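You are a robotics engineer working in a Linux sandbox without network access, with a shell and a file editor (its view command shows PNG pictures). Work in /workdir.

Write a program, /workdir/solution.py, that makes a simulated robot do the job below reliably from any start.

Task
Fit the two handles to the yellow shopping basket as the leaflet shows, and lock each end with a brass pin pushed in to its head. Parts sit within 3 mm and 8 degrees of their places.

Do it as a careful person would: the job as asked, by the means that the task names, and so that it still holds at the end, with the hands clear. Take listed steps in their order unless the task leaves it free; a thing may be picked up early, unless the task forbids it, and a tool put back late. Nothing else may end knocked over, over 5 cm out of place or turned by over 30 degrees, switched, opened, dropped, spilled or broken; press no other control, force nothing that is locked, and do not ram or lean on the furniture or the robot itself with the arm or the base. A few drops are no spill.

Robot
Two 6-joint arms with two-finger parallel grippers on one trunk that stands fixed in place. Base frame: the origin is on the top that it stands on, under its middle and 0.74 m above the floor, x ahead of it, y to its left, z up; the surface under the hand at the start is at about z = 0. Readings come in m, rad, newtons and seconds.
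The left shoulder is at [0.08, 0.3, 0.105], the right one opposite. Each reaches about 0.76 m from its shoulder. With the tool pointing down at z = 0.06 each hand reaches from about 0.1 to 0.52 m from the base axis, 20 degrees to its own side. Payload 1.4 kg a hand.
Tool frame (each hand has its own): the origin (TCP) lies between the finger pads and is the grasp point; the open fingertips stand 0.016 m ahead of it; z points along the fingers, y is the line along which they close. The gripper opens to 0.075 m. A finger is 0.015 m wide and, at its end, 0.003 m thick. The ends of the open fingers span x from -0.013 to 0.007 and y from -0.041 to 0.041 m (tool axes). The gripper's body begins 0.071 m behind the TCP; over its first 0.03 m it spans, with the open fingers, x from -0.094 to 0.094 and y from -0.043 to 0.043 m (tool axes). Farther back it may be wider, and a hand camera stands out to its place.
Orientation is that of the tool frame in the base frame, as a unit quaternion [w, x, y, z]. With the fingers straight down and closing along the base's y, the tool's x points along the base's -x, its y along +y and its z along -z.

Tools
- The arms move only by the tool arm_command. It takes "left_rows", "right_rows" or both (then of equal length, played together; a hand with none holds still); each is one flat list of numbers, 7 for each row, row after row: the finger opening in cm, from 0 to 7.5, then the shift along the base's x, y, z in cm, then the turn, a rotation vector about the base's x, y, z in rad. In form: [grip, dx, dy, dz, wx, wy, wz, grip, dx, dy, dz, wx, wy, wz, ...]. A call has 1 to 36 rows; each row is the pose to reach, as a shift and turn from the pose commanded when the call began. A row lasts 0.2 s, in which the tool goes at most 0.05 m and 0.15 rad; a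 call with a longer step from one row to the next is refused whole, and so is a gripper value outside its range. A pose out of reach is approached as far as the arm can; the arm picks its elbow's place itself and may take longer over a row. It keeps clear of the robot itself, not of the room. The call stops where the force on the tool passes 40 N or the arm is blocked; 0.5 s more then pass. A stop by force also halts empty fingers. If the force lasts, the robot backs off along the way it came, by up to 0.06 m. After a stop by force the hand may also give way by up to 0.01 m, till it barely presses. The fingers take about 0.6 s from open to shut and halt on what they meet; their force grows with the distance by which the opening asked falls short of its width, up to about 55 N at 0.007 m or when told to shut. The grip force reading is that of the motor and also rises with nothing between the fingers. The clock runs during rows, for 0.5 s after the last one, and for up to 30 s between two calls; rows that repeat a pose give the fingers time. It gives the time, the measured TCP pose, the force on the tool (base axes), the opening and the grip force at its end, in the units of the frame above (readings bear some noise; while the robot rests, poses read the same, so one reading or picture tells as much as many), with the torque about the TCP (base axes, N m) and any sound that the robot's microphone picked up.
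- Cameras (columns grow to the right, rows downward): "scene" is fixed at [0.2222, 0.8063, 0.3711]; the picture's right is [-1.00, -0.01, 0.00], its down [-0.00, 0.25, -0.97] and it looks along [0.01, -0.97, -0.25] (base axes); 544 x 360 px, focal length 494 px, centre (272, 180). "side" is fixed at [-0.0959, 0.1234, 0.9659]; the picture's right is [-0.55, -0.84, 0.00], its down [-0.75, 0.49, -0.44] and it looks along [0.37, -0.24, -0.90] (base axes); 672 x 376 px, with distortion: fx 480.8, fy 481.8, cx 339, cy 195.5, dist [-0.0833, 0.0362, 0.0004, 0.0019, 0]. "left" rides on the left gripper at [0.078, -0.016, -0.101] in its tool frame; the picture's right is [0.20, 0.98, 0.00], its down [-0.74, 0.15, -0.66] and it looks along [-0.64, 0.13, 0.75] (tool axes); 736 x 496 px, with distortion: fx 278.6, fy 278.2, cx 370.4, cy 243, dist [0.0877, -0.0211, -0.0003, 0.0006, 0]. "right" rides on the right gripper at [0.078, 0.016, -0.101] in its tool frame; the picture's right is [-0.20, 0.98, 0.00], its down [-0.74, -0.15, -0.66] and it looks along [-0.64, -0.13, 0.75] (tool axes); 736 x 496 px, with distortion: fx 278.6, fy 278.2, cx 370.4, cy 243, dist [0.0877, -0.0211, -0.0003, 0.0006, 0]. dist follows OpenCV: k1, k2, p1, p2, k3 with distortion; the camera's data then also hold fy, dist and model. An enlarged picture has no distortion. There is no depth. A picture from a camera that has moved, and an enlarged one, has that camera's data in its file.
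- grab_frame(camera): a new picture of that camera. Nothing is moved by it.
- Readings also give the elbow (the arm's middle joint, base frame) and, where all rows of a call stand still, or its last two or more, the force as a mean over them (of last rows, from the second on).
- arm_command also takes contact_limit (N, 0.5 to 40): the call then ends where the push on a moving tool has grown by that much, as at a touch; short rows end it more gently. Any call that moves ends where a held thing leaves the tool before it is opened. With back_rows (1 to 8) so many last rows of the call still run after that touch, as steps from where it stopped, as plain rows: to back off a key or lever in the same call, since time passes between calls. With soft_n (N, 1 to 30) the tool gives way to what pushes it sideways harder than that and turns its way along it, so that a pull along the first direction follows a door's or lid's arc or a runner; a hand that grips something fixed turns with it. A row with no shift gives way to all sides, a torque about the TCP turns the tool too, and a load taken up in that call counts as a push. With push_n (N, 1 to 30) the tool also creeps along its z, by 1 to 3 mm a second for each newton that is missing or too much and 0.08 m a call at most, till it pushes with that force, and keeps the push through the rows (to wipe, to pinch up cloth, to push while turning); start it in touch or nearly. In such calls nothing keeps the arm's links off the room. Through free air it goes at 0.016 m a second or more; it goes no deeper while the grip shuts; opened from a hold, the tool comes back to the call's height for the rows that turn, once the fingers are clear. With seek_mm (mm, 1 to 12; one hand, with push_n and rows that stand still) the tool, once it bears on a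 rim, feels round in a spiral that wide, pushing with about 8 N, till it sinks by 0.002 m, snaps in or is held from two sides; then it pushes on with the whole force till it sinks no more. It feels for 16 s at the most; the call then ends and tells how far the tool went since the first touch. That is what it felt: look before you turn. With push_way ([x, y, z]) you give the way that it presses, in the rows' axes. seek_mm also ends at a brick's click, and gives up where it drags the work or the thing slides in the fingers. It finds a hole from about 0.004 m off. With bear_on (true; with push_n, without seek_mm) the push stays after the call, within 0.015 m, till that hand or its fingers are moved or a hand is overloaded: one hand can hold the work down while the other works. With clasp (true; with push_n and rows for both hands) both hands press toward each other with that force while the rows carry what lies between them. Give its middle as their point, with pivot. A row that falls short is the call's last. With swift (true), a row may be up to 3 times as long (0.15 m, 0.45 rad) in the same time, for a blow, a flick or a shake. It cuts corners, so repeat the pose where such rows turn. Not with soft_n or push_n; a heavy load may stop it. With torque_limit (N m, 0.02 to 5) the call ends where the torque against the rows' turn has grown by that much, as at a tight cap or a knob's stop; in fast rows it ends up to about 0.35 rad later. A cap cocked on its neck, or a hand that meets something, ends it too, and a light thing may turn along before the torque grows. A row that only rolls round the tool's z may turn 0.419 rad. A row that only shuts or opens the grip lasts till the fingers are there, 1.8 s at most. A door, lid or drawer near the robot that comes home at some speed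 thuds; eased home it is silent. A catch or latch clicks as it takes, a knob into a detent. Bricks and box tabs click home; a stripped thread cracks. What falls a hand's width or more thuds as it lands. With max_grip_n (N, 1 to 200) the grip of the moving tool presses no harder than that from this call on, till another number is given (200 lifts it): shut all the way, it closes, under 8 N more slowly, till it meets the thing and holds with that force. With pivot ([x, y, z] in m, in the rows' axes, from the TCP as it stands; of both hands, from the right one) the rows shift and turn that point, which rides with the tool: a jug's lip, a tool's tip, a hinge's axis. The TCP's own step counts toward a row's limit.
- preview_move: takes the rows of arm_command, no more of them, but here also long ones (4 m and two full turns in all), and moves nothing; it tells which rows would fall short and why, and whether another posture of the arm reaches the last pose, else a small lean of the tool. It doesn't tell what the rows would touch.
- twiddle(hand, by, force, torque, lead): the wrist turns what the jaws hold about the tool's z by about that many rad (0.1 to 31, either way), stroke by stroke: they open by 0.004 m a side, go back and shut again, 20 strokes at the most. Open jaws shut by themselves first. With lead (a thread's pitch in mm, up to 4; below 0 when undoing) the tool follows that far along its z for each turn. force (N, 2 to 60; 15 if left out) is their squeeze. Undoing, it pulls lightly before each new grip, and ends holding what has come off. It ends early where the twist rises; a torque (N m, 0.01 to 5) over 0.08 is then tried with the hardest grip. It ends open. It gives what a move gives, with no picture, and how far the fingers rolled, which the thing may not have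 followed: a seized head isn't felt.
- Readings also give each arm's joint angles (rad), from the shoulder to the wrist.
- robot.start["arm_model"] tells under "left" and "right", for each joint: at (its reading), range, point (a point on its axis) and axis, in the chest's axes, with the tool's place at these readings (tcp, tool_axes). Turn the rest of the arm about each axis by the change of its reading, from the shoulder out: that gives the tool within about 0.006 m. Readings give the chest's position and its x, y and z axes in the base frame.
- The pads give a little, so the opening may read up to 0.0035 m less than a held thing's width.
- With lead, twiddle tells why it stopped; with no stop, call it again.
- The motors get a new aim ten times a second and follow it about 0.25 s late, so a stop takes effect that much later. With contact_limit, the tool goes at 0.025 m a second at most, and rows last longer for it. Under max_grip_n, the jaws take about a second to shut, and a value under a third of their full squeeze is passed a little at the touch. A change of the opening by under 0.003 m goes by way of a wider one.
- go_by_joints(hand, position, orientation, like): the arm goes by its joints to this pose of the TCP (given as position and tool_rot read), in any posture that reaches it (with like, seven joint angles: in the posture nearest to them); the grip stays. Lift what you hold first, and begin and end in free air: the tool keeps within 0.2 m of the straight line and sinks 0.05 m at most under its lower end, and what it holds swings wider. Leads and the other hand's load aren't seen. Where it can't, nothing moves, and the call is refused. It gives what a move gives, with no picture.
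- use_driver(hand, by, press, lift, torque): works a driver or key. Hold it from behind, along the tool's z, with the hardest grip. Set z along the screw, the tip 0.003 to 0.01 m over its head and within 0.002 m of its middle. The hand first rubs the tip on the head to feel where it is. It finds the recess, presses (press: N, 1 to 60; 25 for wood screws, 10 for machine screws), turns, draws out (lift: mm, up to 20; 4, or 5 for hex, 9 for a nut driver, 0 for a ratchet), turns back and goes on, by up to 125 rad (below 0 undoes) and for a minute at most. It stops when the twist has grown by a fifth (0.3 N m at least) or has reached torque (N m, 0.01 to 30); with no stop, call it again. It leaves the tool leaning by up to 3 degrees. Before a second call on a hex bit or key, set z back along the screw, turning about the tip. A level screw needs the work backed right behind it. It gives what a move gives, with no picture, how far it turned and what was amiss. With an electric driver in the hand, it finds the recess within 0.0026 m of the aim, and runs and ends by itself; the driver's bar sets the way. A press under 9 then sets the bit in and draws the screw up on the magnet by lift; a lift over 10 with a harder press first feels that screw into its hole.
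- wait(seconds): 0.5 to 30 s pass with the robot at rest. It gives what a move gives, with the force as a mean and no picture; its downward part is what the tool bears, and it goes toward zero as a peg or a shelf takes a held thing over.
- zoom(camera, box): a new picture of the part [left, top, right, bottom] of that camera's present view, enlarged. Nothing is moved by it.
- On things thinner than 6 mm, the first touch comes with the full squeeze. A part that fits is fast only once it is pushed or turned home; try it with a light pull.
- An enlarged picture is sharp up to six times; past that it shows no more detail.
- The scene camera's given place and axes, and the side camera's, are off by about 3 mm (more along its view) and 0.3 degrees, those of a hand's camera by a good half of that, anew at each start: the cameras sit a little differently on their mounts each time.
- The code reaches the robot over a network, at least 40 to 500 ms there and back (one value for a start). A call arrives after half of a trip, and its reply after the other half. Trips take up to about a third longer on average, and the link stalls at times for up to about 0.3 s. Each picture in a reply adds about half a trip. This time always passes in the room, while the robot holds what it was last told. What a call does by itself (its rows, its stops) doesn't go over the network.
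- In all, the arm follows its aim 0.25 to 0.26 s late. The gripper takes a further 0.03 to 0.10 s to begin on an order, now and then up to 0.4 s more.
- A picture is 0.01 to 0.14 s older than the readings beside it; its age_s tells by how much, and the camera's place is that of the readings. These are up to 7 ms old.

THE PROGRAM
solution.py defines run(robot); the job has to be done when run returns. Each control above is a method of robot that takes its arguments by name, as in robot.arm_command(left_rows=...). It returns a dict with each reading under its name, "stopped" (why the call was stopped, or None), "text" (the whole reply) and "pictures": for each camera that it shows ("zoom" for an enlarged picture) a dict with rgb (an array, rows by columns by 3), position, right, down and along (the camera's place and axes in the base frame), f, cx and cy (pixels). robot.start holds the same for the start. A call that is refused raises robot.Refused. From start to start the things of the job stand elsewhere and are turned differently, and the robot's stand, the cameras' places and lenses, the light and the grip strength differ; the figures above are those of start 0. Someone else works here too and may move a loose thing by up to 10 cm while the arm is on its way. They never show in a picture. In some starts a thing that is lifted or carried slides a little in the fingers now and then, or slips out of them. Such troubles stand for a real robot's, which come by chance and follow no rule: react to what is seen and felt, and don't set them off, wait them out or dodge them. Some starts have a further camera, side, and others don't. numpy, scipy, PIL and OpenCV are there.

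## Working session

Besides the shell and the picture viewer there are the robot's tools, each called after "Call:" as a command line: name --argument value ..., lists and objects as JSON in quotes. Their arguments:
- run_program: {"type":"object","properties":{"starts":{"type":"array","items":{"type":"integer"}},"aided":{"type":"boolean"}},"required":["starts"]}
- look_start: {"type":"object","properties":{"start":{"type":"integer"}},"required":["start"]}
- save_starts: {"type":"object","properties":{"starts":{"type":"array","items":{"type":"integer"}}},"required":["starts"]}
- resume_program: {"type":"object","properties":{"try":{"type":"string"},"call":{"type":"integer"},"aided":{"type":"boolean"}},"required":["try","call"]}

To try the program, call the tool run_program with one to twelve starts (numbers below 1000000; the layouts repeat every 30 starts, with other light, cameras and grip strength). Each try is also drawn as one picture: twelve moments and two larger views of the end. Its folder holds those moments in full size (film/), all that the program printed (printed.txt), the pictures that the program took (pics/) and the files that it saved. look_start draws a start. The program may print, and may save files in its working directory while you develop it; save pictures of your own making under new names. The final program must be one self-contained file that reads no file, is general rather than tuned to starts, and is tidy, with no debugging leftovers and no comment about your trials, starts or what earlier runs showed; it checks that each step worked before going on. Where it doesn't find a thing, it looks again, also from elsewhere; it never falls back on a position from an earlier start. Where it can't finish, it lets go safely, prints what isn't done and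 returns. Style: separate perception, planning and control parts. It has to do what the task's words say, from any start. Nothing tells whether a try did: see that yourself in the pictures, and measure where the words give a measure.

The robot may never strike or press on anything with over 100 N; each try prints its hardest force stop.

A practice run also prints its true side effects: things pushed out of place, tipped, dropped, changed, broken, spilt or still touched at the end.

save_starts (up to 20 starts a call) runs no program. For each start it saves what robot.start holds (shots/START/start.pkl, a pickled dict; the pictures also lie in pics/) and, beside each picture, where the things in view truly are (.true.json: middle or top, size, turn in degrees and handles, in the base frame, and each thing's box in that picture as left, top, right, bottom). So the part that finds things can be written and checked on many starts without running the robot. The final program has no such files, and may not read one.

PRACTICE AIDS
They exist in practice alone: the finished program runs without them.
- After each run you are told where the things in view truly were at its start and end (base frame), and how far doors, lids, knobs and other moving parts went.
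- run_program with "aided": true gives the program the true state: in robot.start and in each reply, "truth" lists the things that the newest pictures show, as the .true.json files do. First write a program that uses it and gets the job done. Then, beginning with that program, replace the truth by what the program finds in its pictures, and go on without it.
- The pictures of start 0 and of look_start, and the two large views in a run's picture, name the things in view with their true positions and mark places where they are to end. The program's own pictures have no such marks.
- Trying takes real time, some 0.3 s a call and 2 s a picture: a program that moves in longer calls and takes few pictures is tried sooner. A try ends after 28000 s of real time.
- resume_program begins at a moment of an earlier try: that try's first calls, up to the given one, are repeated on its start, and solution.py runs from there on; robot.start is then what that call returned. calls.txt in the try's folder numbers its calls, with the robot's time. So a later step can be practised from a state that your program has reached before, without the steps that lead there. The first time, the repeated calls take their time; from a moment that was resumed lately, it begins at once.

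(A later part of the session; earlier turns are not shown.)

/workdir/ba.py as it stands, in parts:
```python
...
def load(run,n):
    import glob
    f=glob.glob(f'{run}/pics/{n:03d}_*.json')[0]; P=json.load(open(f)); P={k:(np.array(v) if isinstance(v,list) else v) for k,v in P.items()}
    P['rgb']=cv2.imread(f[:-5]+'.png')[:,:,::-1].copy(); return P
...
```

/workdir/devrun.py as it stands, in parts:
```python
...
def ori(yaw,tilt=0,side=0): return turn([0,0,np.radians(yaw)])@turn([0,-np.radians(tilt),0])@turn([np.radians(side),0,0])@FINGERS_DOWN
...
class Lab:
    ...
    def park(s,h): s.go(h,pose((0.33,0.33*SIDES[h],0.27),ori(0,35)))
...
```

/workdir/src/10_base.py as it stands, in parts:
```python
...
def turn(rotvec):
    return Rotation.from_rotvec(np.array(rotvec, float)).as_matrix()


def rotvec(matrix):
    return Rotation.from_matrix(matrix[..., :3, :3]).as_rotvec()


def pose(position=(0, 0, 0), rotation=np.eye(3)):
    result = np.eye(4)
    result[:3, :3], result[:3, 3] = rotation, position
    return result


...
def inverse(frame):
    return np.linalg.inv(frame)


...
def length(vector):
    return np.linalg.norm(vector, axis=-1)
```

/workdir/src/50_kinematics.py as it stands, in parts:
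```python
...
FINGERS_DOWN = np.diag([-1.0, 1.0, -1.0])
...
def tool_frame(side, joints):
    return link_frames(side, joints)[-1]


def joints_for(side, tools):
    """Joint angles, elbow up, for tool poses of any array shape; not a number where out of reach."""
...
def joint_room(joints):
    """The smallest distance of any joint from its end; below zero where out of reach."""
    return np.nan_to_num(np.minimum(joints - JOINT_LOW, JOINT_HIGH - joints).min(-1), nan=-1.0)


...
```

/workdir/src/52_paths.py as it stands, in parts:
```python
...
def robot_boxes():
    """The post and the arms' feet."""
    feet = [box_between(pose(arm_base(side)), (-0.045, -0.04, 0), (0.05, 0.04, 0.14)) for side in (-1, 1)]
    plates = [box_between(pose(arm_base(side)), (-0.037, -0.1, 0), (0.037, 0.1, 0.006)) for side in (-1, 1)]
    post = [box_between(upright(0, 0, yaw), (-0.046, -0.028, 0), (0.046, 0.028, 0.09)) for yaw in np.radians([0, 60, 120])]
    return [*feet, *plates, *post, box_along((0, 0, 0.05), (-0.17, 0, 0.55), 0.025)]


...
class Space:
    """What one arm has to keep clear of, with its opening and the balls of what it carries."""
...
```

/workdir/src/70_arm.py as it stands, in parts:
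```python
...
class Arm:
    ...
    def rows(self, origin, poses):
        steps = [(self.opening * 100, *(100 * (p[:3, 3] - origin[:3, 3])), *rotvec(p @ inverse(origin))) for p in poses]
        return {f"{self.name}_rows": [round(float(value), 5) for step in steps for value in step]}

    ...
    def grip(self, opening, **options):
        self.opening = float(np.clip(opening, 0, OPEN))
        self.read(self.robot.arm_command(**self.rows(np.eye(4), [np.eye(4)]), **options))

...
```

```bash
cd /workdir; cat src/60_grips.py src/70_arm.py devrun.py exp.py dev.py layouts.py
```

```text
# =============================================================================
# Planning: grips
# =============================================================================

def handle_boxes(frame):
    angles = np.linspace(0, np.pi, 7)
    line = np.r_[[SOCKET_X * EX], np.c_[SOCKET_X * np.cos(angles), 0 * angles, ARCH_Z + SOCKET_X * np.sin(angles)], [-SOCKET_X * EX]]
    return [Box(frame @ pose((a + b) / 2, np.c_[unit(b - a), EY, np.cross(unit(b - a), EY)]),
                np.array([length(b - a) / 2 + MM, HANDLE_THICKNESS / 2, LEG_WIDTH / 2 + MM])) for a, b in zip(line, line[1:])]


def pin_grip(tilt, lean=0.0, reverse=False, back=2.5 * MM, below=4.5 * MM):
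    """The tool in a lying pin's frame. It tilts toward the tip, with the camera behind the pin unless reversed."""
    rotation = turn(-tilt * EY) @ turn(np.pi * reverse * EZ) @ FINGERS_DOWN
    corners = FINGER_PIECES[0][:2] @ rotation.T
    return pose((0, 0, 0), turn(lean * EX)) @ pose((-back - corners[:, 0].mean(), 0, -below - corners[:, 2].min()), rotation)


# =============================================================================
# Control: one arm
# =============================================================================

class Stuck(Exception):
    """A step did not work."""


OPEN = 0.075


class Arm:
    """Moves one arm and takes its camera's pictures. It is given true poses and corrects for the readings' errors."""

    def __init__(self, robot, name, calibration):
        self.robot, self.name, self.side, self.calibration = robot, name, SIDES[name], calibration
        self.angles = None
        self.read(robot.start)
        self.opening = min(OPEN, self.gap)
        self.given_mount = inverse(self.reading) @ Picture(robot.start["pictures"][name]).camera
        self.balance = white_balance(robot.start["pictures"][name]["rgb"])

    def read(self, reply):
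        w, *xyz = reply[f"{self.name}_tool_rot"]
        self.reading = pose(reply[f"{self.name}_position"], Rotation.from_quat([*xyz, w]).as_matrix())
        before, self.angles = self.angles, joints_for(self.side, self.reading)
        if before is not None:
            self.calibration.moved(self.side, self.angles - before)
        self.gap = reply[f"{self.name}_finger_gap"]
        self.force = np.array(reply[f"{self.name}_contact_force"])
        self.reply = reply

    @property
    def tool(self):
        return self.calibration.true_tool(self.side, self.angles)

    @property
    def joints(self):
        return joints_for(self.side, self.tool)

    @property
    def mount(self):
        return self.given_mount @ self.calibration.seat(self.side)

    @property
    def camera(self):
        return self.tool @ self.mount

    def rows(self, origin, poses):
        steps = [(self.opening * 100, *(100 * (p[:3, 3] - origin[:3, 3])), *rotvec(p @ inverse(origin))) for p in poses]
        return {f"{self.name}_rows": [round(float(value), 5) for step in steps for value in step]}

    def follow(self, tools, **options):
        """Plays the poses as rows. Tells whether all of them were played."""
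        origin, poses = self.reading, self.calibration.read_tools(self.side, np.array(tools))
        if np.isnan(poses).any():
            return False
        while len(poses):
            turns = length(rotvec(poses[:36] @ inverse(origin)))
            count = int(np.argmax(np.r_[turns > 2.4, True]))
            self.read(self.robot.arm_command(**self.rows(origin, poses[:count]), **options))
            if self.reply["stopped"] or any("out of reach" in key for key in self.reply):
                return False
            origin, poses = poses[count - 1], poses[count:]
        return True

    def along_joints(self, corners, speed=1.0):
        """Poses one row apart on a way through joint space, slower at both of its ends."""
        fine = np.concatenate([np.linspace(a, b, 200) for a, b in zip(corners, corners[1:])])
        tools = tool_frame(self.side, fine)
        effort = np.maximum.reduce([length(np.diff(tools[:, :3, 3], axis=0)) / 0.04,
                                    length(rotvec(tools[1:] @ inverse(tools[:-1]))) / 0.13,
                                    np.abs(np.diff(fine, axis=0)).max(1) / 0.16]) / speed
        done = np.r_[0, np.cumsum(effort)]
        marks = np.linspace(0, done[-1], int(done[-1]) + 2)
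        marks = np.sort(np.r_[marks[1:], marks[1] / 3, marks[-1] - marks[1] / 3])
        return tools[np.minimum(np.searchsorted(done, marks), len(tools) - 1)]

    def line(self, goal, step=0.015, **options):
        start = self.tool
        count = max(length(goal[:3, 3] - start[:3, 3]) / step, length(rotvec(goal @ inverse(start))) / 0.08)
        return self.follow(between(start, goal, int(count) + 1)[1:], **options)

    def settle(self, goal, within=0.6 * MM, tries=4, point=(0, 0, 0)):
        """Corrects what friction leaves between the tool's point and that of the goal."""
        for _ in range(tries):
            miss = carry(goal, point) - carry(self.tool, point)
            twisted = length(rotvec(goal @ inverse(self.tool))) > 0.015
            if length(miss) < within and not twisted:
                break
            self.line(goal if twisted else shifted(self.tool, miss))

    def grip(self, opening, **options):
        self.opening = float(np.clip(opening, 0, OPEN))
        self.read(self.robot.arm_command(**self.rows(np.eye(4), [np.eye(4)]), **options))

    def picture(self):
        return self._picture(self.robot.grab_frame(camera=self.name)["pictures"][self.name], self.camera)

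    def zoom(self, whole, points, margin=8):
        """An enlarged picture of the points; whole is a plain picture taken from here."""
        pixels = whole.pixels(points)
        size = np.array([whole.width, whole.height], float)
        low, high = np.clip(pixels.min(0) - margin, 0, size), np.clip(pixels.max(0) + margin, 0, size)
        half = size / 2 * np.clip(((high - low) / size).max(), 1 / 6, 0.9)
        middle = np.clip((low + high) / 2, half, size - half)
        box = [int(round(value)) for value in (*(middle - half), *(middle + half))]
        return self._picture(self.robot.zoom(camera=self.name, box=box)["pictures"]["zoom"], whole.camera)

    def _picture(self, data, camera):
        picture = Picture(data, self.balance)
        picture.camera = camera
        picture.cover([carry(camera @ inverse(self.mount), piece) for piece in gripper_pieces(self.gap)], 0.02)
        return picture

import pickle
np.set_printoptions(precision=4,suppress=True,linewidth=160)
class Tap:
    """development wrapper: records every call"""
    def __init__(s,robot): s.r=robot; s.start=robot.start; s.Refused=robot.Refused; s.log=[]; s.last={k:v for k,v in robot.start.items() if k not in('pictures','text','arm_model')}; s.truth=robot.start.get('truth'); s.n=0; s.note=''; s.extra=None
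    def __getattr__(s,name):
        if name.startswith('__'): raise AttributeError(name)
        def call(**kw):
            s.n+=1
            r=getattr(s.r,name)(**kw)
            if 'left_position' in r: s.last={k:v for k,v in r.items() if k not in('pictures','text','truth')}
            if r.get('truth'): s.truth=r['truth']
            odd={k:r[k] for k in r if not k.startswith(('left_','right_','chest','left joints','right joints')) and k not in('time','stopped','text','pictures','truth')}
            if name not in('grab_frame','zoom') and (r.get('stopped') or odd): print('   [call',s.n,name,r.get('stopped'),odd,']')
            s.log.append(dict(n=s.n,name=name,kw=kw,read=s.last,truth=r.get('truth'),text=r['text'],note=s.note,extra=s.extra() if s.extra else None))
            return r
        return call
    def save(s): pickle.dump(s.log,open('dump.pkl','wb'))
def things(t,name): return [x for x in t if x['name']==name]
def tframe(x,z=0): return upright(x['centre'][0],x['centre'][1],wrap(np.radians(x['yaw']+90),np.pi),z)
def truth_boxes(t,skip=()):
    B=robot_boxes()
    for x in t:
        if any(x is k for k in skip): continue
        f=upright(x['centre'][0],x['centre'][1],np.radians(x['yaw']),x['centre'][2]); h=np.array(x['size'])/2
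        if x['name']=='shopping basket': B+=basket_boxes(tframe(x))
        elif x['name']=='brass pin': B.append(Box(f,np.array([.006,.015,.006])))
        elif x['name']=='leaflet': B.append(Box(f@pose((0,-.0965,-.133),turn(-.47*EX))@pose((0,.01,.15)),np.array([.21,.01,.15])))
        else: B.append(Box(f,h))
    return B
RNG=np.random.default_rng(0)
def goq(arm,space,q,margin=0.015):
    path=space.path(arm.joints,q,margin,RNG)
    if path is None: print('no path'); return False
    return arm.follow(arm.along_joints(path))
def ori(yaw,tilt=0,side=0): return turn([0,0,np.radians(yaw)])@turn([0,-np.radians(tilt),0])@turn([np.radians(side),0,0])@FINGERS_DOWN
def mmdeg(T): return (six(T)*[1e3,1e3,1e3,57.3,57.3,57.3]).round(1)
class Lab:
    def __init__(s,robot,saved=None):
        s.robot=robot; s.t=robot.truth; s.cal=Calibration()
        if saved:
            d=pickle.load(open(saved,'rb')); robot.start=dict(robot.start,pictures=d['pics']); s.t=d['t']
        s.arms={h:Arm(robot,h,s.cal) for h in SIDES}; s.skip=[]; s.more=[]; s.load={h:np.zeros((0,4)) for h in SIDES}; s.v={}
        s.pics={h:robot.start['pictures'][h] for h in SIDES}
        s.cal.basket_moved(tframe(things(s.t,'shopping basket')[0])); s.first=True
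        if saved:
            s.cal.state,s.cal.covariance=d['cal']; s.first=False; s.skip=d['skip']; s.more=[Box(*b) for b in d['more']]; s.load=d['load']; s.v=d['v']
            for h,a in s.arms.items(): a.given_mount,a.opening=d[h]
        robot.extra=lambda:{h:(a.tool,a.mount) for h,a in s.arms.items()}|{'basket':s.cal.basket}
    def save(s,name):
        print('checkpoint',name,'call',s.robot.n)
        pickle.dump(dict(pics=s.pics,t=s.t,cal=(s.cal.state,s.cal.covariance),skip=s.skip,more=[(b.frame,b.half) for b in s.more],load=s.load,v=s.v,**{h:(a.given_mount,a.opening) for h,a in s.arms.items()}),open(name+'.pkl','wb'))
    def space(s,h):
        o=s.arms['right' if h=='left' else 'left']
        return Space(SIDES[h],truth_boxes(s.t,s.skip)+s.more+arm_boxes(o.side,o.joints,o.gap),s.arms[h].gap,s.load[h])
    def go(s,h,T,margin=0.015):
        q=joints_for(SIDES[h],T); print('go',h,q.round(2),'room',s.space(h).room(q))
        assert goq(s.arms[h],s.space(h),q,margin)
    def park(s,h): s.go(h,pose((0.33,0.33*SIDES[h],0.27),ori(0,35)))
    def look(s,h,eye,target,roll=None):
        a=s.arms[h]; cams=camera_poses(np.array(eye),np.array(target))@pose((0,0,0),turn(-0.25*EX))
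        q=joints_for(a.side,cams@inverse(a.mount)); ok=np.flatnonzero((joint_room(q)>0.12)&(s.space(h).room(q)>0.02))
        if not len(ok): print('no view',h,eye); return False
        q=q[ok[np.abs(q[ok,5]-(a.joints[5] if roll is None else roll)).argmin()]]
        return goq(a,s.space(h),q)
    def see(s,h,learn=True):
        a=s.arms[h]; P=a.picture(); g=s.cal.basket
        f=fit_basket(P,g)
        if not is_basket(f):
            f=search_basket(P,np.concatenate([poses_about(P,g@upright(0,0,fl)) for fl in ((0,np.pi) if s.first else (0,))]),tries=6)
        if s.first and is_basket(f):
            s.cal.basket_moved(f.frame); s.first=False
        seen=inverse(P.camera)@f.frame
        ok=is_basket(f) and learn and s.cal.sight(a.side,a.angles,a.given_mount,seen,f.information)
        print('see',h,'like %.2f'%f.likeness,f.edges,ok,'chi %.1f'%getattr(s.cal,'surprise',0),mmdeg(a.camera@seen))
        if is_basket(f): P.camera=s.cal.basket@inverse(seen)
        return P,f
    def calibrate(s,h):
        b=s.cal.basket[:3,3]; k=SIDES[h]
        for d,roll in (((-.04,.10*k,.40),-1.5*k),((-.06,.17*k,.36),0),((0.0,.12*k,.38),1.5*k),((-.08,0,.36),1.2*k)):
            if s.look(h,b+d,b+(0,0,.05),roll): s.see(h)
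def run(robot):
    robot=Tap(robot)
    try: go(robot)
    finally: robot.save()
def go(robot):
    L=Lab(robot,'/workdir/runs/011_start4/in.pkl'); a=L.arms['left']; r=L.arms['right']
    a.balance=white_balance(L.pics['left']['rgb']); r.balance=white_balance(L.pics['right']['rgb'])
    def flat(B): return B@upright(0,0,np.pi) if abs(wrap(yaw_of(B)))>2 else B
    L.load['left']=np.zeros((0,4)); L.more+=handle_boxes(upright(.29,.1405,0,SEATED_Z))
    L.park('right')
    x=min(things(L.t,'brass pin'),key=lambda x:x['centre'][0]); L.skip.append(x)
    F=upright(*x['centre'][:2],np.radians(x['yaw']+90),.0055)@pose((-.008,0,0)); G=pin_grip(np.radians(40))
    a.grip(.025)
    L.look('left',(.12,.16,.3),(.2,.06,.05)); L.see('left'); 
    L.go('left',shifted(F@G,(0,0,.025)),.01); a.settle(shifted(F@G,(0,0,.025)))
    robot.note='pregrasp'; P,f=L.see('left')
    box=np.array(list(itertools.product((-.012,.028),(-.012,.012),(-.01,.01))))
    Z=a.zoom(P,carry(F,box))
    f=fit_outline(PIN,[Z],F,np.array([.004,.004,.002,.01,.01,.1]),np.array([5,3,2,1,.6])*MM); print('pin %.2f'%f.likeness,f.edges,mmdeg(f.frame),mmdeg(F))
    F=a.camera@inverse(P.camera)@f.frame
    a.line(F@G,step=.006); a.settle(F@G); print(a.force,mmdeg(a.tool)); robot.note='down'; P=a.picture(); a.zoom(P,carry(F,box))
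    a.grip(0); print('gap',a.gap,a.force)
    a.line(shifted(a.tool,(0,0,.03)),step=.008); robot.note='lifted'; P=a.picture(); g=a.tool@inverse(G); Z=a.zoom(P,carry(g,box))
    f=fit_outline(PIN,[Z],g,np.array([.003,.002,.003,.01,.1,.03]),np.array([4,3,2,1,.6])*MM); print('pin %.2f'%f.likeness,f.edges,mmdeg(inverse(g)@f.frame),mmdeg(f.frame@pose((.008,0,0))),things(robot.truth,'brass pin'))
    inhand=inverse(a.tool)@f.frame; L.v['pin']=inhand
    B=flat(L.cal.basket)
    T=B@upright(-.05,SOCKET_FACE+PIN_TIP+.012,-np.pi/2,HOLE_Z)@pose((0,0,0),turn(np.radians(22)*EX))@inverse(inhand)
    L.go('left',T,.01); a.settle(T); robot.note='hover'; P,f=L.see('left'); a.zoom(P,carry(a.tool@inhand,box*1.5))
    print(mmdeg(inverse(B)@a.tool@inhand@pose((.008,0,0))),things(robot.truth,'brass pin'))
    L.save('hover')
import glob,json,pickle,os,sys
for f in sorted(glob.glob('/workdir/src/*.py')): exec(compile(open(f).read(),f,'exec'))
np.set_printoptions(precision=4,suppress=True,linewidth=160)
def loadpic(run,n):
    f=glob.glob(f'{run}/pics/{n:03d}_*.json')[0]; P=json.load(open(f))
    P['rgb']=cv2.imread(f[:-5]+'.png')[:,:,::-1].copy(); return Picture(P)
def bgr(p): return np.clip(p.rgb[:,:,::-1],0,255).astype(np.uint8).copy()
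def tile(ims,n,out='/workdir/tmp/a.png',k=1):
    H=max(i.shape[0] for i in ims);W=max(i.shape[1] for i in ims)
    cs=[np.pad(i,((0,H-i.shape[0]),(0,W-i.shape[1]),(0,0))) for i in ims]
    while len(cs)%n: cs.append(np.zeros_like(cs[0]))
    im=np.vstack([np.hstack(cs[i:i+n]) for i in range(0,len(cs),n)])
    if k!=1: im=cv2.resize(im,None,fx=k,fy=k,interpolation=cv2.INTER_AREA)
    cv2.imwrite(out,im)
def dots(im,uv,col,k=1,r=1):
    for u,v in np.reshape(uv,(-1,2)):
        if abs(u)<5000 and abs(v)<5000: cv2.circle(im,(int(((u+.5)*k-.5)*16),int(((v+.5)*k-.5)*16)),int(r*16),col,-1,cv2.LINE_AA,4)
def toolpose(d,h):
    q=d[h+'_tool_rot']; return pose(d[h+'_position'],Rotation.from_quat([*q[1:],q[0]]).as_matrix())
def draw(P,k=1):
    im=bgr(P); im[P.free==0]=im[P.free==0]//2+np.array([60,0,0],np.uint8)
    return cv2.resize(im,None,fx=k,fy=k,interpolation=cv2.INTER_CUBIC) if k!=1 else im
def draw_basket(P,T,k=1,im=None):
    im=draw(P,k) if im is None else im
    m=WEAVE_MODEL.match(P,T,1.5*MM); dots(im,P.pixels(carry(T,m.points)),(0,0,255),k,1)
    for lo,hi in socket_boxes(): dots(im,P.pixels(carry(T,np.array(list(itertools.product(*zip(lo,hi)))))),(255,0,255),k,1.2)
    return im
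def draw_outline(model,P,T,k=1,im=None,reach=MM):
    im=draw(P,k) if im is None else im
    pts,_,_=model.outline(carry(inverse(T),P.eye)); dots(im,P.pixels(carry(T,pts)),(255,0,0),k,1.3)
    m=match_outline(model,P,T,reach); dots(im,m.pixels,(0,0,255),k,1.1)
    return im
def mmdeg(T): return (six(T)*[1e3,1e3,1e3,57.3,57.3,57.3]).round(2)
def loadrun(run):
    """log entries of a run, with 'file' set on those that took a picture"""
    run=glob.glob(f'/workdir/runs/{run:03d}_*')[0] if isinstance(run,int) else run
    L=pickle.load(open(run+'/dump.pkl','rb'))
    F=[f for f in sorted(glob.glob(run+'/pics/*.json'),key=lambda f:int(os.path.basename(f).split('_')[0])) if not os.path.basename(f).startswith('000') and 'true' not in f]
    E=[e for e in L if e['name'] in('grab_frame','zoom')]
    F=F[len(F)-len(E):]
    for e,f in zip(E,F): e['file']=f
    return L
def entrypic(e):
    f=e['file']; P=json.load(open(f)); P['rgb']=cv2.imread(f[:-5]+'.png')[:,:,::-1].copy(); h=e['kw']['camera']
    first=sorted(glob.glob(os.path.dirname(f)+f'/*_{h}.png'))[0]
    P=Picture(P,white_balance(cv2.imread(first)[:,:,::-1])); P.h=h
    if h in SIDES:
        P.tool=toolpose(e['read'],h); P.mount=inverse(P.tool)@P.camera; P.gap=e['read'][h+'_finger_gap']
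        if e.get('extra'): P.tool,P.mount=e['extra'][h]; P.camera=P.tool@P.mount
        P.cover([carry(P.tool,p) for p in gripper_pieces(P.gap)],0.02)
    return P
from dev import *
def alltruth(s):
    out=[]
    for f in glob.glob(f'shots/{s}/pics/*.true.json'):
        for x in json.load(open(f))['things']:
            if not any(y['name']==x['name'] and y['centre']==x['centre'] for y in out): out.append(x)
    return out
if __name__=='__main__':
  ims=[]
  for s in range(30):
    t=alltruth(s); k=520
    im=np.full((320,520,3),255,np.uint8)
    px=lambda p:np.c_[260-np.asarray(p)[...,1]*k,300-np.asarray(p)[...,0]*k]
    def rect(f,hx,hy,col,th=1): cv2.polylines(im,[(px(carry(f,[(hx,hy,0),(hx,-hy,0),(-hx,-hy,0),(-hx,hy,0)]))*16).astype(np.int32)],True,col,th,cv2.LINE_AA,4)
    for y in(-.3,.3): rect(upright(.06,y,0),.04,.04,(0,0,0))
    cv2.circle(im,(260,300),26,(0,0,0))
    for x in t:
        f=upright(*x['centre'][:2],np.radians(x['yaw'])); h=np.array(x['size'])/2
        if x['name']=='shopping basket':
            g=f@upright(0,0,np.pi/2); rect(g,.107,.072,(0,170,220),2)
            for a in(-.05,.05):
                for b in(-.08,.08): rect(g@pose((a,b,0)),.012,.009,(0,0,255))
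        elif x['name']=='brass pin': rect(f,.0155 if x['tilt'] else .005,.005,(255,0,0),2)
        elif x['name']=='basket handle': rect(f,h[0],h[1],(0,60,140),2)
        else: rect(f,h[0],h[1],(130,130,130))
    cv2.putText(im,str(s),(5,25),0,.8,(0,0,0),2); cv2.rectangle(im,(0,0),(519,319),(0,0,0))
    ims.append(im)
  tile(ims[:15],3,'tmp/l0.png'); tile(ims[15:],3,'tmp/l1.png')
```

```bash
cd /workdir; cat runs/011_start4/calls.txt | cut -c1-140 | tail -40; ls runs/011_start4 runs/012_start4 runs/012_start4/pics; cat runs/011_start4/printed.txt; cat runs/012_start4/printed.txt; cat build.sh; ls tmp
```

```text
52 72.7 s zoom
53 72.8 s zoom
54 75.2 s arm_command
55 75.2 s grab_frame
56 75.5 s zoom
57 75.7 s zoom
58 75.8 s zoom
59 76.0 s grab_frame
60 76.4 s zoom
61 77.3 s arm_command
62 78.2 s arm_command
63 79.0 s arm_command
64 79.7 s arm_command
65 80.5 s arm_command
66 80.6 s grab_frame
67 80.9 s zoom
68 81.9 s arm_command
69 82.7 s arm_command
70 83.6 s arm_command
71 83.7 s grab_frame
72 84.0 s zoom
73 85.6 s arm_command
74 87.0 s arm_command
75 87.0 s grab_frame
76 87.4 s zoom
77 89.0 s arm_command
78 90.4 s arm_command
79 90.5 s grab_frame
80 90.8 s zoom
81 92.4 s arm_command
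82 93.8 s arm_command
83 95.2 s arm_command
84 95.2 s grab_frame
85 95.6 s zoom
86 96.8 s arm_command
87 96.8 s grab_frame
88 97.2 s zoom
89 98.6 s arm_command
90 98.7 s grab_frame
91 99.0 s zoom
runs/011_start4:
aligned.pkl
calls.txt
dump.pkl
film
film.png
in.pkl
pics
printed.txt
solution.py

runs/012_start4:
calls.txt
dump.pkl
film
film.png
hover.pkl
pics
printed.txt
solution.py

runs/012_start4/pics:
047_left.json
047_left.png
054_left.json
054_left.png
055_zoom.json
055_zoom.png
062_left.json
062_left.png
063_zoom.json
063_zoom.png
066_left.json
066_left.png
067_zoom.json
067_zoom.png
074_left.json
074_left.png
075_zoom.json
075_zoom.png
see right like 0.96 295 True chi 8.2 [290.1  60.8  -0.1   0.   -0.    0.1]
   handle 0.90 [ -5.2  79.5 120.    0.6   0.4   0.6] [([0.29, 0.06, 0.055], -90.0, 0), ([0.285, 0.139, 0.182], -90.0, 1)] [ 0.1  0.1 -1.3]
see right like 0.97 292 True chi 2.7 [289.9  60.8  -0.1  -0.   -0.    0.2]
   handle 0.92 [ -0.9  79.5 109.   -0.4   0.4  -0.3] [([0.29, 0.06, 0.055], -90.0, 0), ([0.29, 0.139, 0.17], -90.0, 1)] [-1.2  0.8 -0.6]
see right like 0.97 294 True chi 2.2 [289.8  60.8  -0.2  -0.   -0.    0.1]
   handle 0.92 [ -0.4  79.5 109.3  -0.5  -0.2   0.1] [([0.29, 0.06, 0.055], -90.0, 0), ([0.29, 0.14, 0.171], -90.0, 0)] [ 0.1 -0.6  1.7]
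checkpoint aligned call 14
0 [ 0.8 -1.1  0.6] [ -0.6  81.1 102.8  -0.3  -0.2  -0. ] [0.05, 0.01, -0.02]
1 [ 1.3 -0.5  0.6] [-0.6 81.2 95.5 -0.4 -0.3 -0. ] [0.03, -0.01, -0.01]
see right like 0.97 293 True chi 1.8 [289.6  61.   -0.2  -0.    0.    0.2]
   handle 0.85 [-0.4 81.  95.2 -0.7 -0.2 -0.5] [([0.29, 0.06, 0.055], -90.0, 0), ([0.289, 0.141, 0.157], -90.0, 0)] [ 1.3 -0.5  0.6]
2 [ 1.4 -1.1  1.7] [-1.2 80.9 88.7 -0.3 -0.3 -0. ] [0.01, 0.06, -0.05]
3 [-0.3 -0.3  0.5] [-1.1 81.3 81.  -0.3 -0.2  0. ] [0.06, 0.04, -0.02]
see right like 0.97 291 True chi 4.7 [289.5  61.2  -0.2  -0.    0.    0.2]
   handle 0.72 [-0.2 80.6 80.7 -0.7 -0.2 -0.4] [([0.29, 0.06, 0.055], -90.0, 0), ([0.29, 0.141, 0.142], -90.0, 0)] [-0.3 -0.3  0.5]
4 [ 2.3 -0.5  2.2] [-1.7 80.5 74.8 -0.4 -0.2 -0. ] [0.07, 0.05, -0.05]
5 [-0.8 -0.9  3.4] [-0.6 81.8 71.6 -0.6 -0.5  0.2] [0.04, 0.13, 0.02]
6 [-0.2 -0.5  5.9] [ 1.6 80.5 71.4 -1.1 -1.4 -0. ] [0.09, 0.11, -0.04]
see right like 0.97 291 True chi 6.6 [289.5  61.1  -0.3  -0.1   0.    0.2]
   handle 0.62 [ 0.4 78.7 70.9 -2.3 -0.3 -0.3] [([0.29, 0.061, 0.055], -90.0, 0), ([0.29, 0.141, 0.133], -90.0, 0)] [-0.2 -0.5  5.9]
see right like 0.97 291 True chi 4.0 [289.6  61.1  -0.3  -0.    0.    0.2]
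   handle 0.56 [ 0.2 79.1 70.9 -1.8 -0.1 -0.4] [([0.29, 0.06, 0.055], -90.0, 0), ([0.29, 0.141, 0.133], -90.0, 0)] [-0.4 -0.2  0.5]
see right like 0.97 288 True chi 4.2 [289.6  61.1  -0.3  -0.    0.    0.2]
   handle 0.00 [-21.5  82.3  94.5  -0.   -0.2   0. ] [([0.29, 0.06, 0.055], -90.0, 0), ([0.29, 0.141, 0.133], -90.0, 0)] [-0.3  0.5 -1.4]
checkpoint in call 33
go right [-0.14 -0.25  1.51  1.27  0.08  0.12] room [0.03]
see left like 0.98 216 True chi 2.9 [289.7  60.6  -0.4  -0.    0.    0.3]
go left [-1.23 -0.62  2.69  0.43 -0.29 -0.36] room [0.0218]
see left like 0.96 71 True chi 10.9 [288.2  61.5   0.2  -0.2  -0.1   0.6]
pin 0.82 64 [ 98.7  65.3   3.1   0.2   0.2 -96.9] [101.   68.9   5.5  -0.   -0.  -97. ]
   [call 12 arm_command None {'left hand out of reach, approached as far as the arm can': "row 2 (row 2: the arm would meet the robot's body; short by 0.003 m and 0.0 rad)"} ]
   [call 13 arm_command None {'left hand out of reach, approached as far as the arm can': "row 1 (row 1: the arm would meet the robot's body; short by 0.011 m and 0.0 rad)"} ]
   [call 14 arm_command None {'left hand out of reach, approached as far as the arm can': "row 1 (row 1: the arm would meet the robot's body; short by 0.011 m and 0.0 rad)"} ]
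   [call 15 arm_command None {'left hand out of reach, approached as far as the arm can': "row 1 (row 1: the arm would meet the robot's body; short by 0.011 m and 0.0 rad)"} ]
   [call 16 arm_command None {'left hand out of reach, approached as far as the arm can': "row 1 (row 1: the arm would meet the robot's body; short by 0.011 m and 0.0 rad)"} ]
[1.1 0.  1.2] [101.7  80.5  35.3 111.9  98.7 -40.4]
gap 0.0002 [0.1 0.1 0.5]
pin 0.00 0 [ 0.  0.  0. -0. -0. -0.] [ 97.8  60.   52.8   0.3   1.  -97.2] [{'name': 'brass pin', 'centre': [0.179, 0.183, 0.006], 'size': [0.011, 0.011, 0.031], 'yaw': 66.0, 'tilt': 90, 'foot_top_z': [0.0, 0.011]}, {'name': 'brass pin', 'centre': [0.356, 0.186, 0.006], 'size': [0.011, 0.011, 0.031], 'yaw': -8.0, 'tilt': 90, 'foot_top_z': [0.0, 0.011]}, {'name': 'brass pin', 'centre': [0.1, 0.061, 0.006], 'size': [0.011, 0.011, 0.031], 'yaw': 173.0, 'tilt': 90, 'foot_top_z': [0.0, 0.011]}, {'name': 'brass pin', 'centre': [0.328, -0.09, 0.006], 'size': [0.011, 0.011, 0.031], 'yaw': 86.0, 'tilt': 90, 'foot_top_z': [0.0, 0.011]}]
go left [-0.25 -0.82  2.55  0.86 -0.58 -1.28] room [0.0125]
see left like 0.94 126 True chi 2.9 [288.6  60.6  -0.2   0.1  -0.1   0.6]
[-50.6 116.8  88.   16.5 -16.2 -88.7] [{'name': 'brass pin', 'centre': [0.179, 0.183, 0.006], 'size': [0.011, 0.011, 0.031], 'yaw': 66.0, 'tilt': 90, 'foot_top_z': [0.0, 0.011]}, {'name': 'brass pin', 'centre': [0.356, 0.186, 0.006], 'size': [0.011, 0.011, 0.031], 'yaw': -8.0, 'tilt': 90, 'foot_top_z': [0.0, 0.011]}, {'name': 'brass pin', 'centre': [0.1, 0.061, 0.006], 'size': [0.011, 0.011, 0.031], 'yaw': 173.0, 'tilt': 90, 'foot_top_z': [0.0, 0.011]}, {'name': 'brass pin', 'centre': [0.328, -0.09, 0.006], 'size': [0.011, 0.011, 0.031], 'yaw': 86.0, 'tilt': 90, 'foot_top_z': [0.0, 0.011]}]
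checkpoint hover call 29
#!/bin/sh
cd /workdir; cat src/*.py devrun.py ${1:-exp.py} > solution.py; python3 -m py_compile solution.py
a.png
b.png
cal8.pkl
l0.png
l1.png
m1.png
m2.png
```

View /workdir/tmp/l0.png

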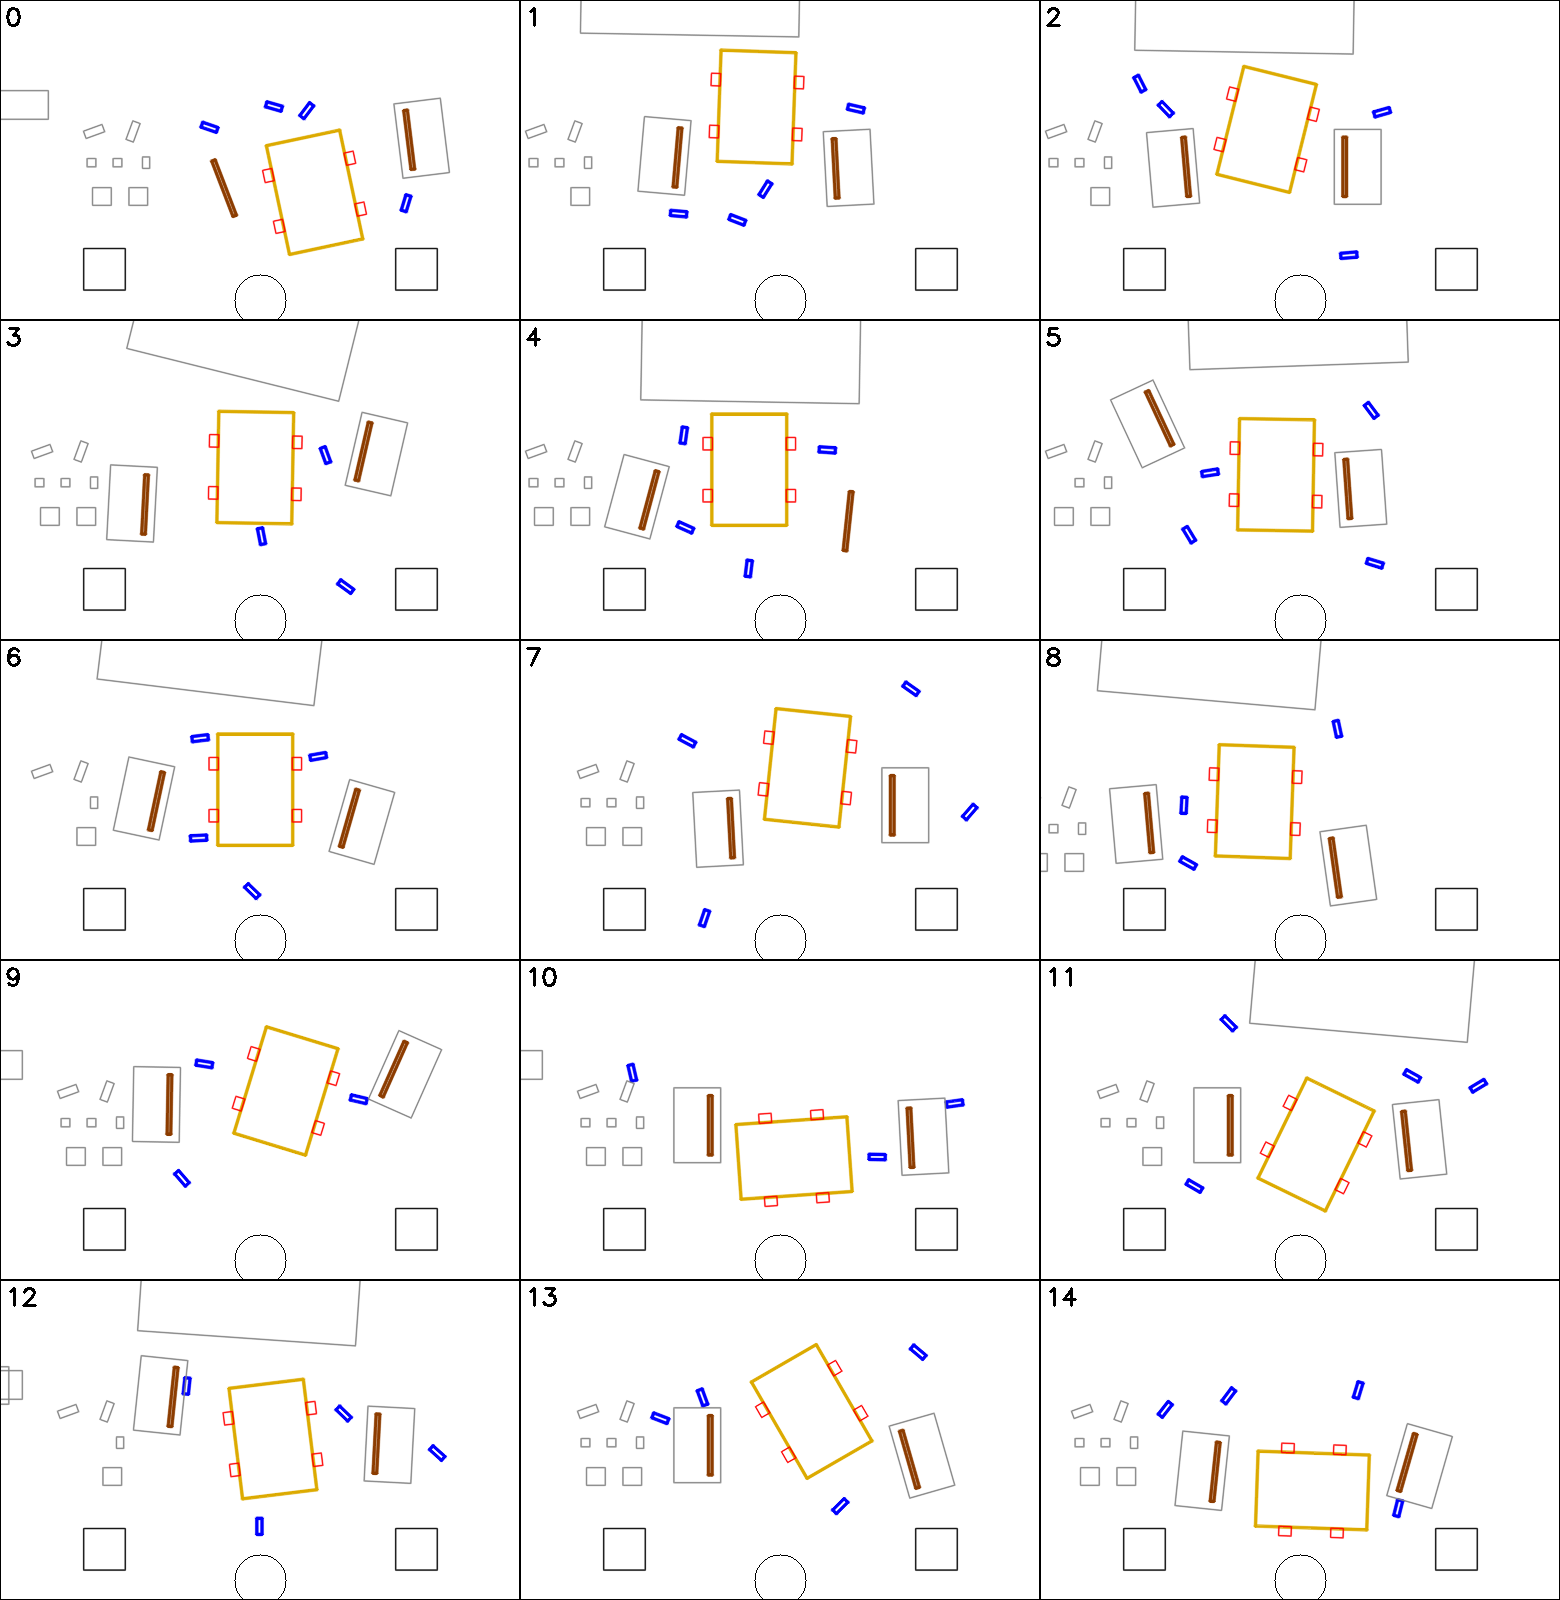

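View /workdir/tmp/l1.png

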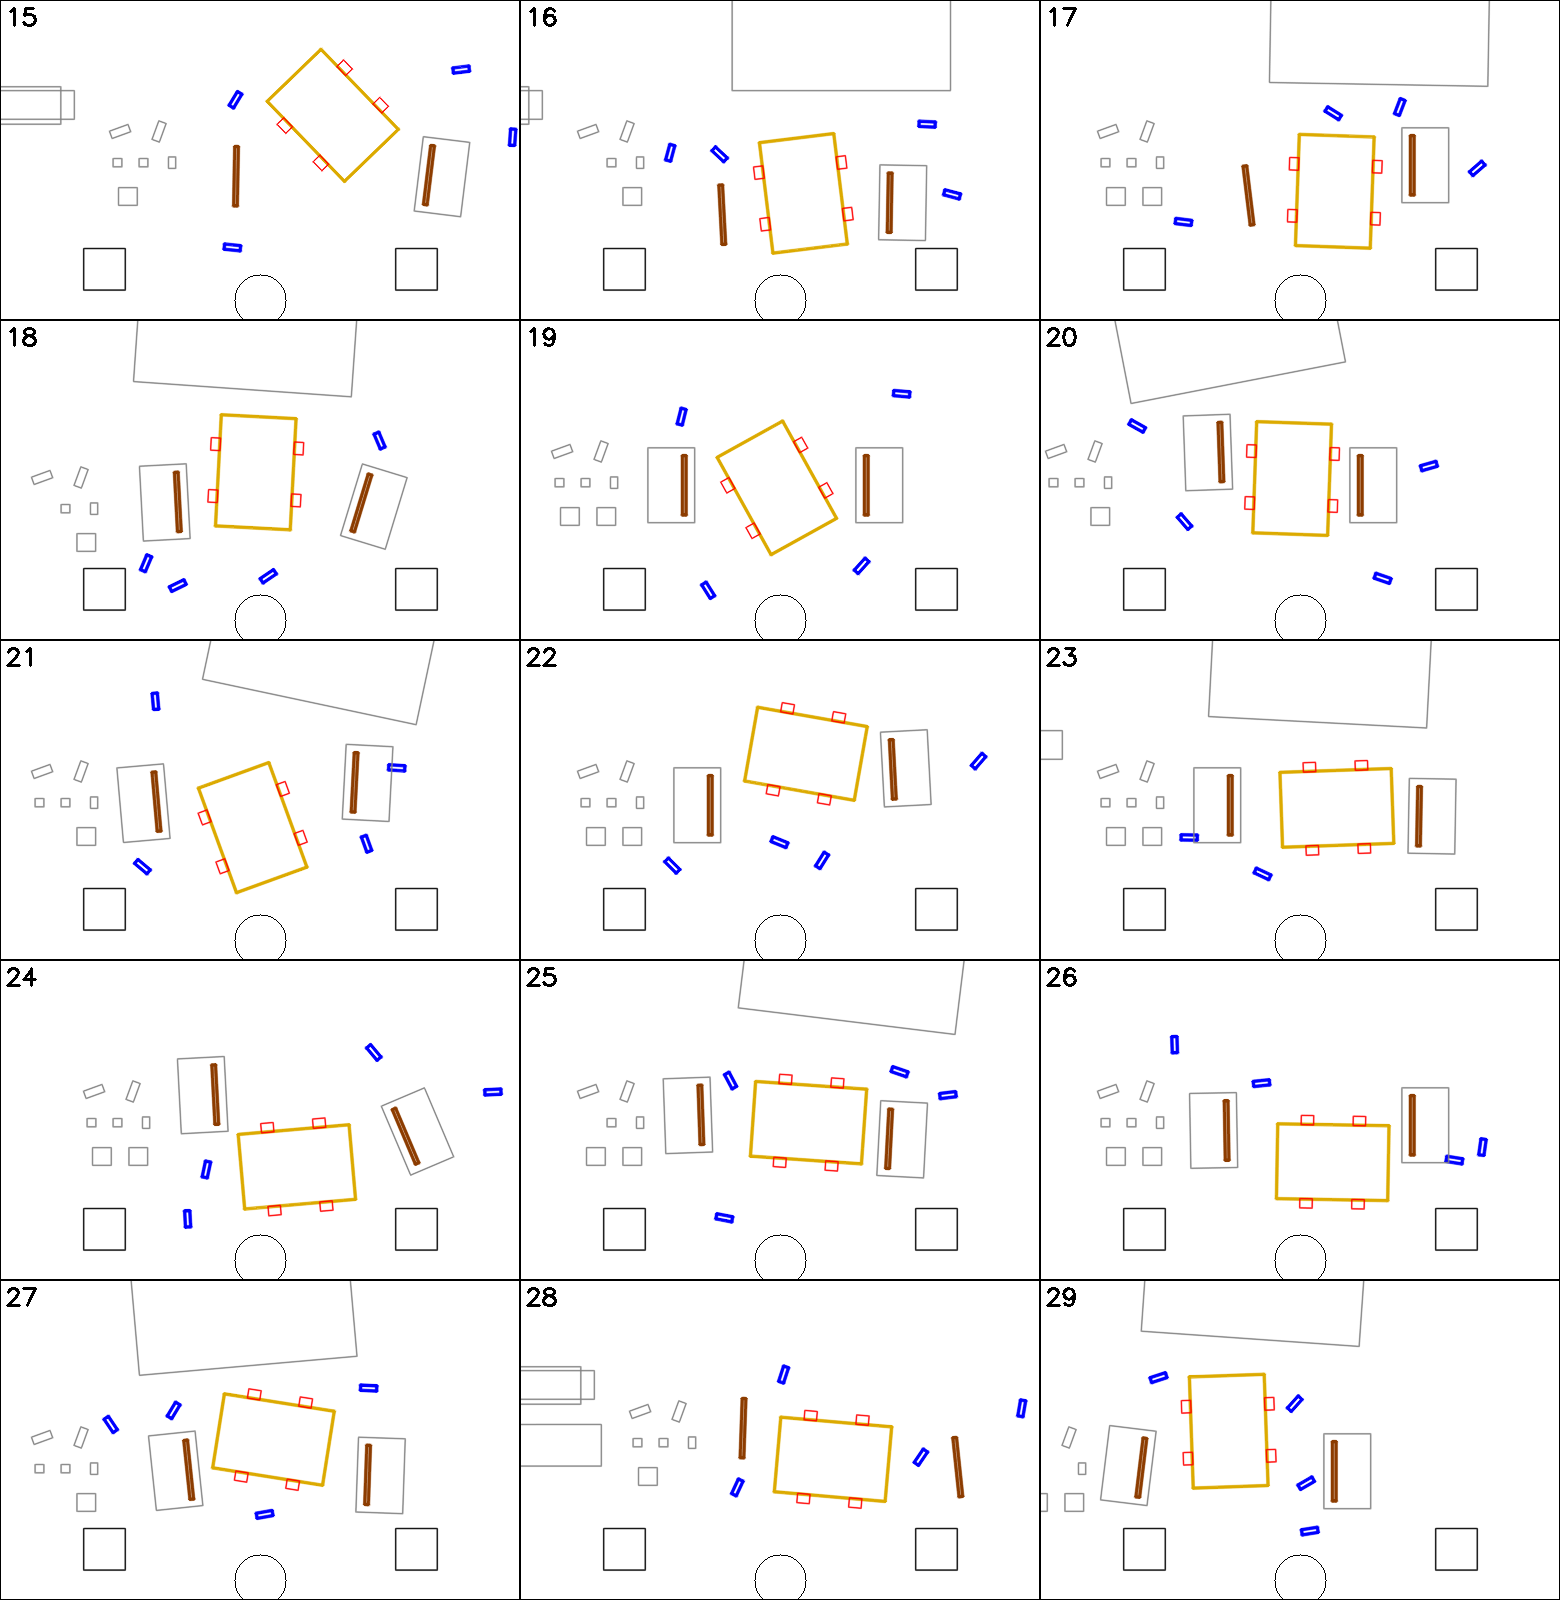

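```bash
cd /workdir; cat > t.py <<'E'
from dev import *
import glob
for r in sorted(glob.glob('runs/*')):
    try: L=pickle.load(open(r+'/dump.pkl','rb'))
    except Exception as e: print(r,e); continue
    n=0
    for e in L:
        if isinstance(e,dict) and e.get('name')=='preview_move':
            n+=1
            if n<3 or 'body' in e['text']: print(r,e['text'][:600]); 
            if n>8: break
E
python3 t.py
```

```text
runs/003_start0 [Errno 2] No such file or directory: 'runs/003_start0/dump.pkl'
runs/004_start4 [Errno 2] No such file or directory: 'runs/004_start4/dump.pkl'
runs/008_start4 every row is in reach
runs/008_start4 every row is in reach
runs/009_start4 every row is in reach
```

```bash
cd /workdir; cat > exp.py <<'E'
def go(robot):
    L=Lab(robot); a=L.arms['left']; L.park('right'); L.go('left',pose((.25,.16,.22),ori(-20,20)))
    rng=np.random.default_rng(1); S=Space(1.0,robot_boxes(),0.025); out=[]
    a.grip(.025)
    def room(q):
        return np.array(S.room(q,0.06))
    q0=a.angles.copy(); n=0
    while len(out)<150:
        kind=len(out)%3
        p=[(rng.uniform(.03,.2),rng.uniform(-.1,.2),rng.uniform(.07,.12)),(rng.uniform(.05,.25),rng.uniform(.12,.42),rng.uniform(.07,.15)),(rng.uniform(0,.25),rng.uniform(-.1,.4),rng.uniform(.1,.35))][kind]
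        T=pose(p,ori(rng.uniform(-180,180),rng.uniform(-35,50),rng.uniform(-25,25))); q=joints_for(1.0,T)
        if joint_room(q)<.05 or not -.03<room(q)[0]<-.002: continue
        if length(rotvec(T@inverse(a.reading)))>2.3: continue
        way=np.linspace(q0,q,200); r=room(way); i=np.argmax(r<.045); j=np.argmax(r<-.002)
        if i<5 or r[:i].min()<.04: continue
        idx=np.r_[np.linspace(0,i,7)[1:-1],np.linspace(i,j,28)].astype(int)
        rep=robot.preview_move(**a.rows(a.reading,tool_frame(1.0,way[idx])))
        out.append(dict(q=way[idx],room=r[idx],text=rep['text']))
        if len(out)<6: print(rep['text'],r[idx].round(3))
    pickle.dump(out,open('self.pkl','wb'))
E
./build.sh
```

```text
(no output)
```

Call:
run_program --starts '[4]' --aided true

```text
start 4: the simulator could not run this start; take another
```

```bash
cd /workdir; ls runs; ls runs/013* 2>/dev/null; cat runs/013*/printed.txt 2>/dev/null | head; cat > t.py <<'E'
from dev import *
import time
def ori(yaw,tilt=0,side=0): return turn([0,0,np.radians(yaw)])@turn([0,-np.radians(tilt),0])@turn([np.radians(side),0,0])@FINGERS_DOWN
T0=pose((.25,.16,.22),ori(-20,20)); q0=joints_for(1.,T0); print(q0)
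rng=np.random.default_rng(1); S=Space(1.0,robot_boxes(),0.025); out=[]
def room(q): return np.array(S.room(q,0.06))
print(room(q0)); t=time.time(); n=0
while len(out)<12 and time.time()-t<60:
        n+=1
        kind=len(out)%3
        p=[(rng.uniform(.03,.2),rng.uniform(-.1,.2),rng.uniform(.07,.12)),(rng.uniform(.05,.25),rng.uniform(.12,.42),rng.uniform(.07,.15)),(rng.uniform(0,.25),rng.uniform(-.1,.4),rng.uniform(.1,.35))][kind]
        T=pose(p,ori(rng.uniform(-180,180),rng.uniform(-35,50),rng.uniform(-25,25))); q=joints_for(1.0,T)
        if joint_room(q)<.05 or not -.03<room(q)[0]<-.002: continue
        if length(rotvec(T@inverse(T0)))>2.3: continue
        way=np.linspace(q0,q,200); r=room(way); i=np.argmax(r<.045); j=np.argmax(r<-.002)
        if i<5 or r[:i].min()<.04: continue
        out.append(1); print(n,time.time()-t)
E
python3 t.py
```

```text
003_start0
004_start4
005_start0
006_start4
007_start4
008_start4
009_start4
010_start4
011_start4
012_start4
013_start4
pics
printed.txt
solution.py
go right [-0.14 -0.25  1.51  1.27  0.08  0.12] room [0.03]
go left [-0.65 -0.21  1.62  1.4   0.1   0.29] room [0.03]
[-0.6548 -0.2118  1.6236  1.3957  0.1031  0.2883]
[0.0438]
```

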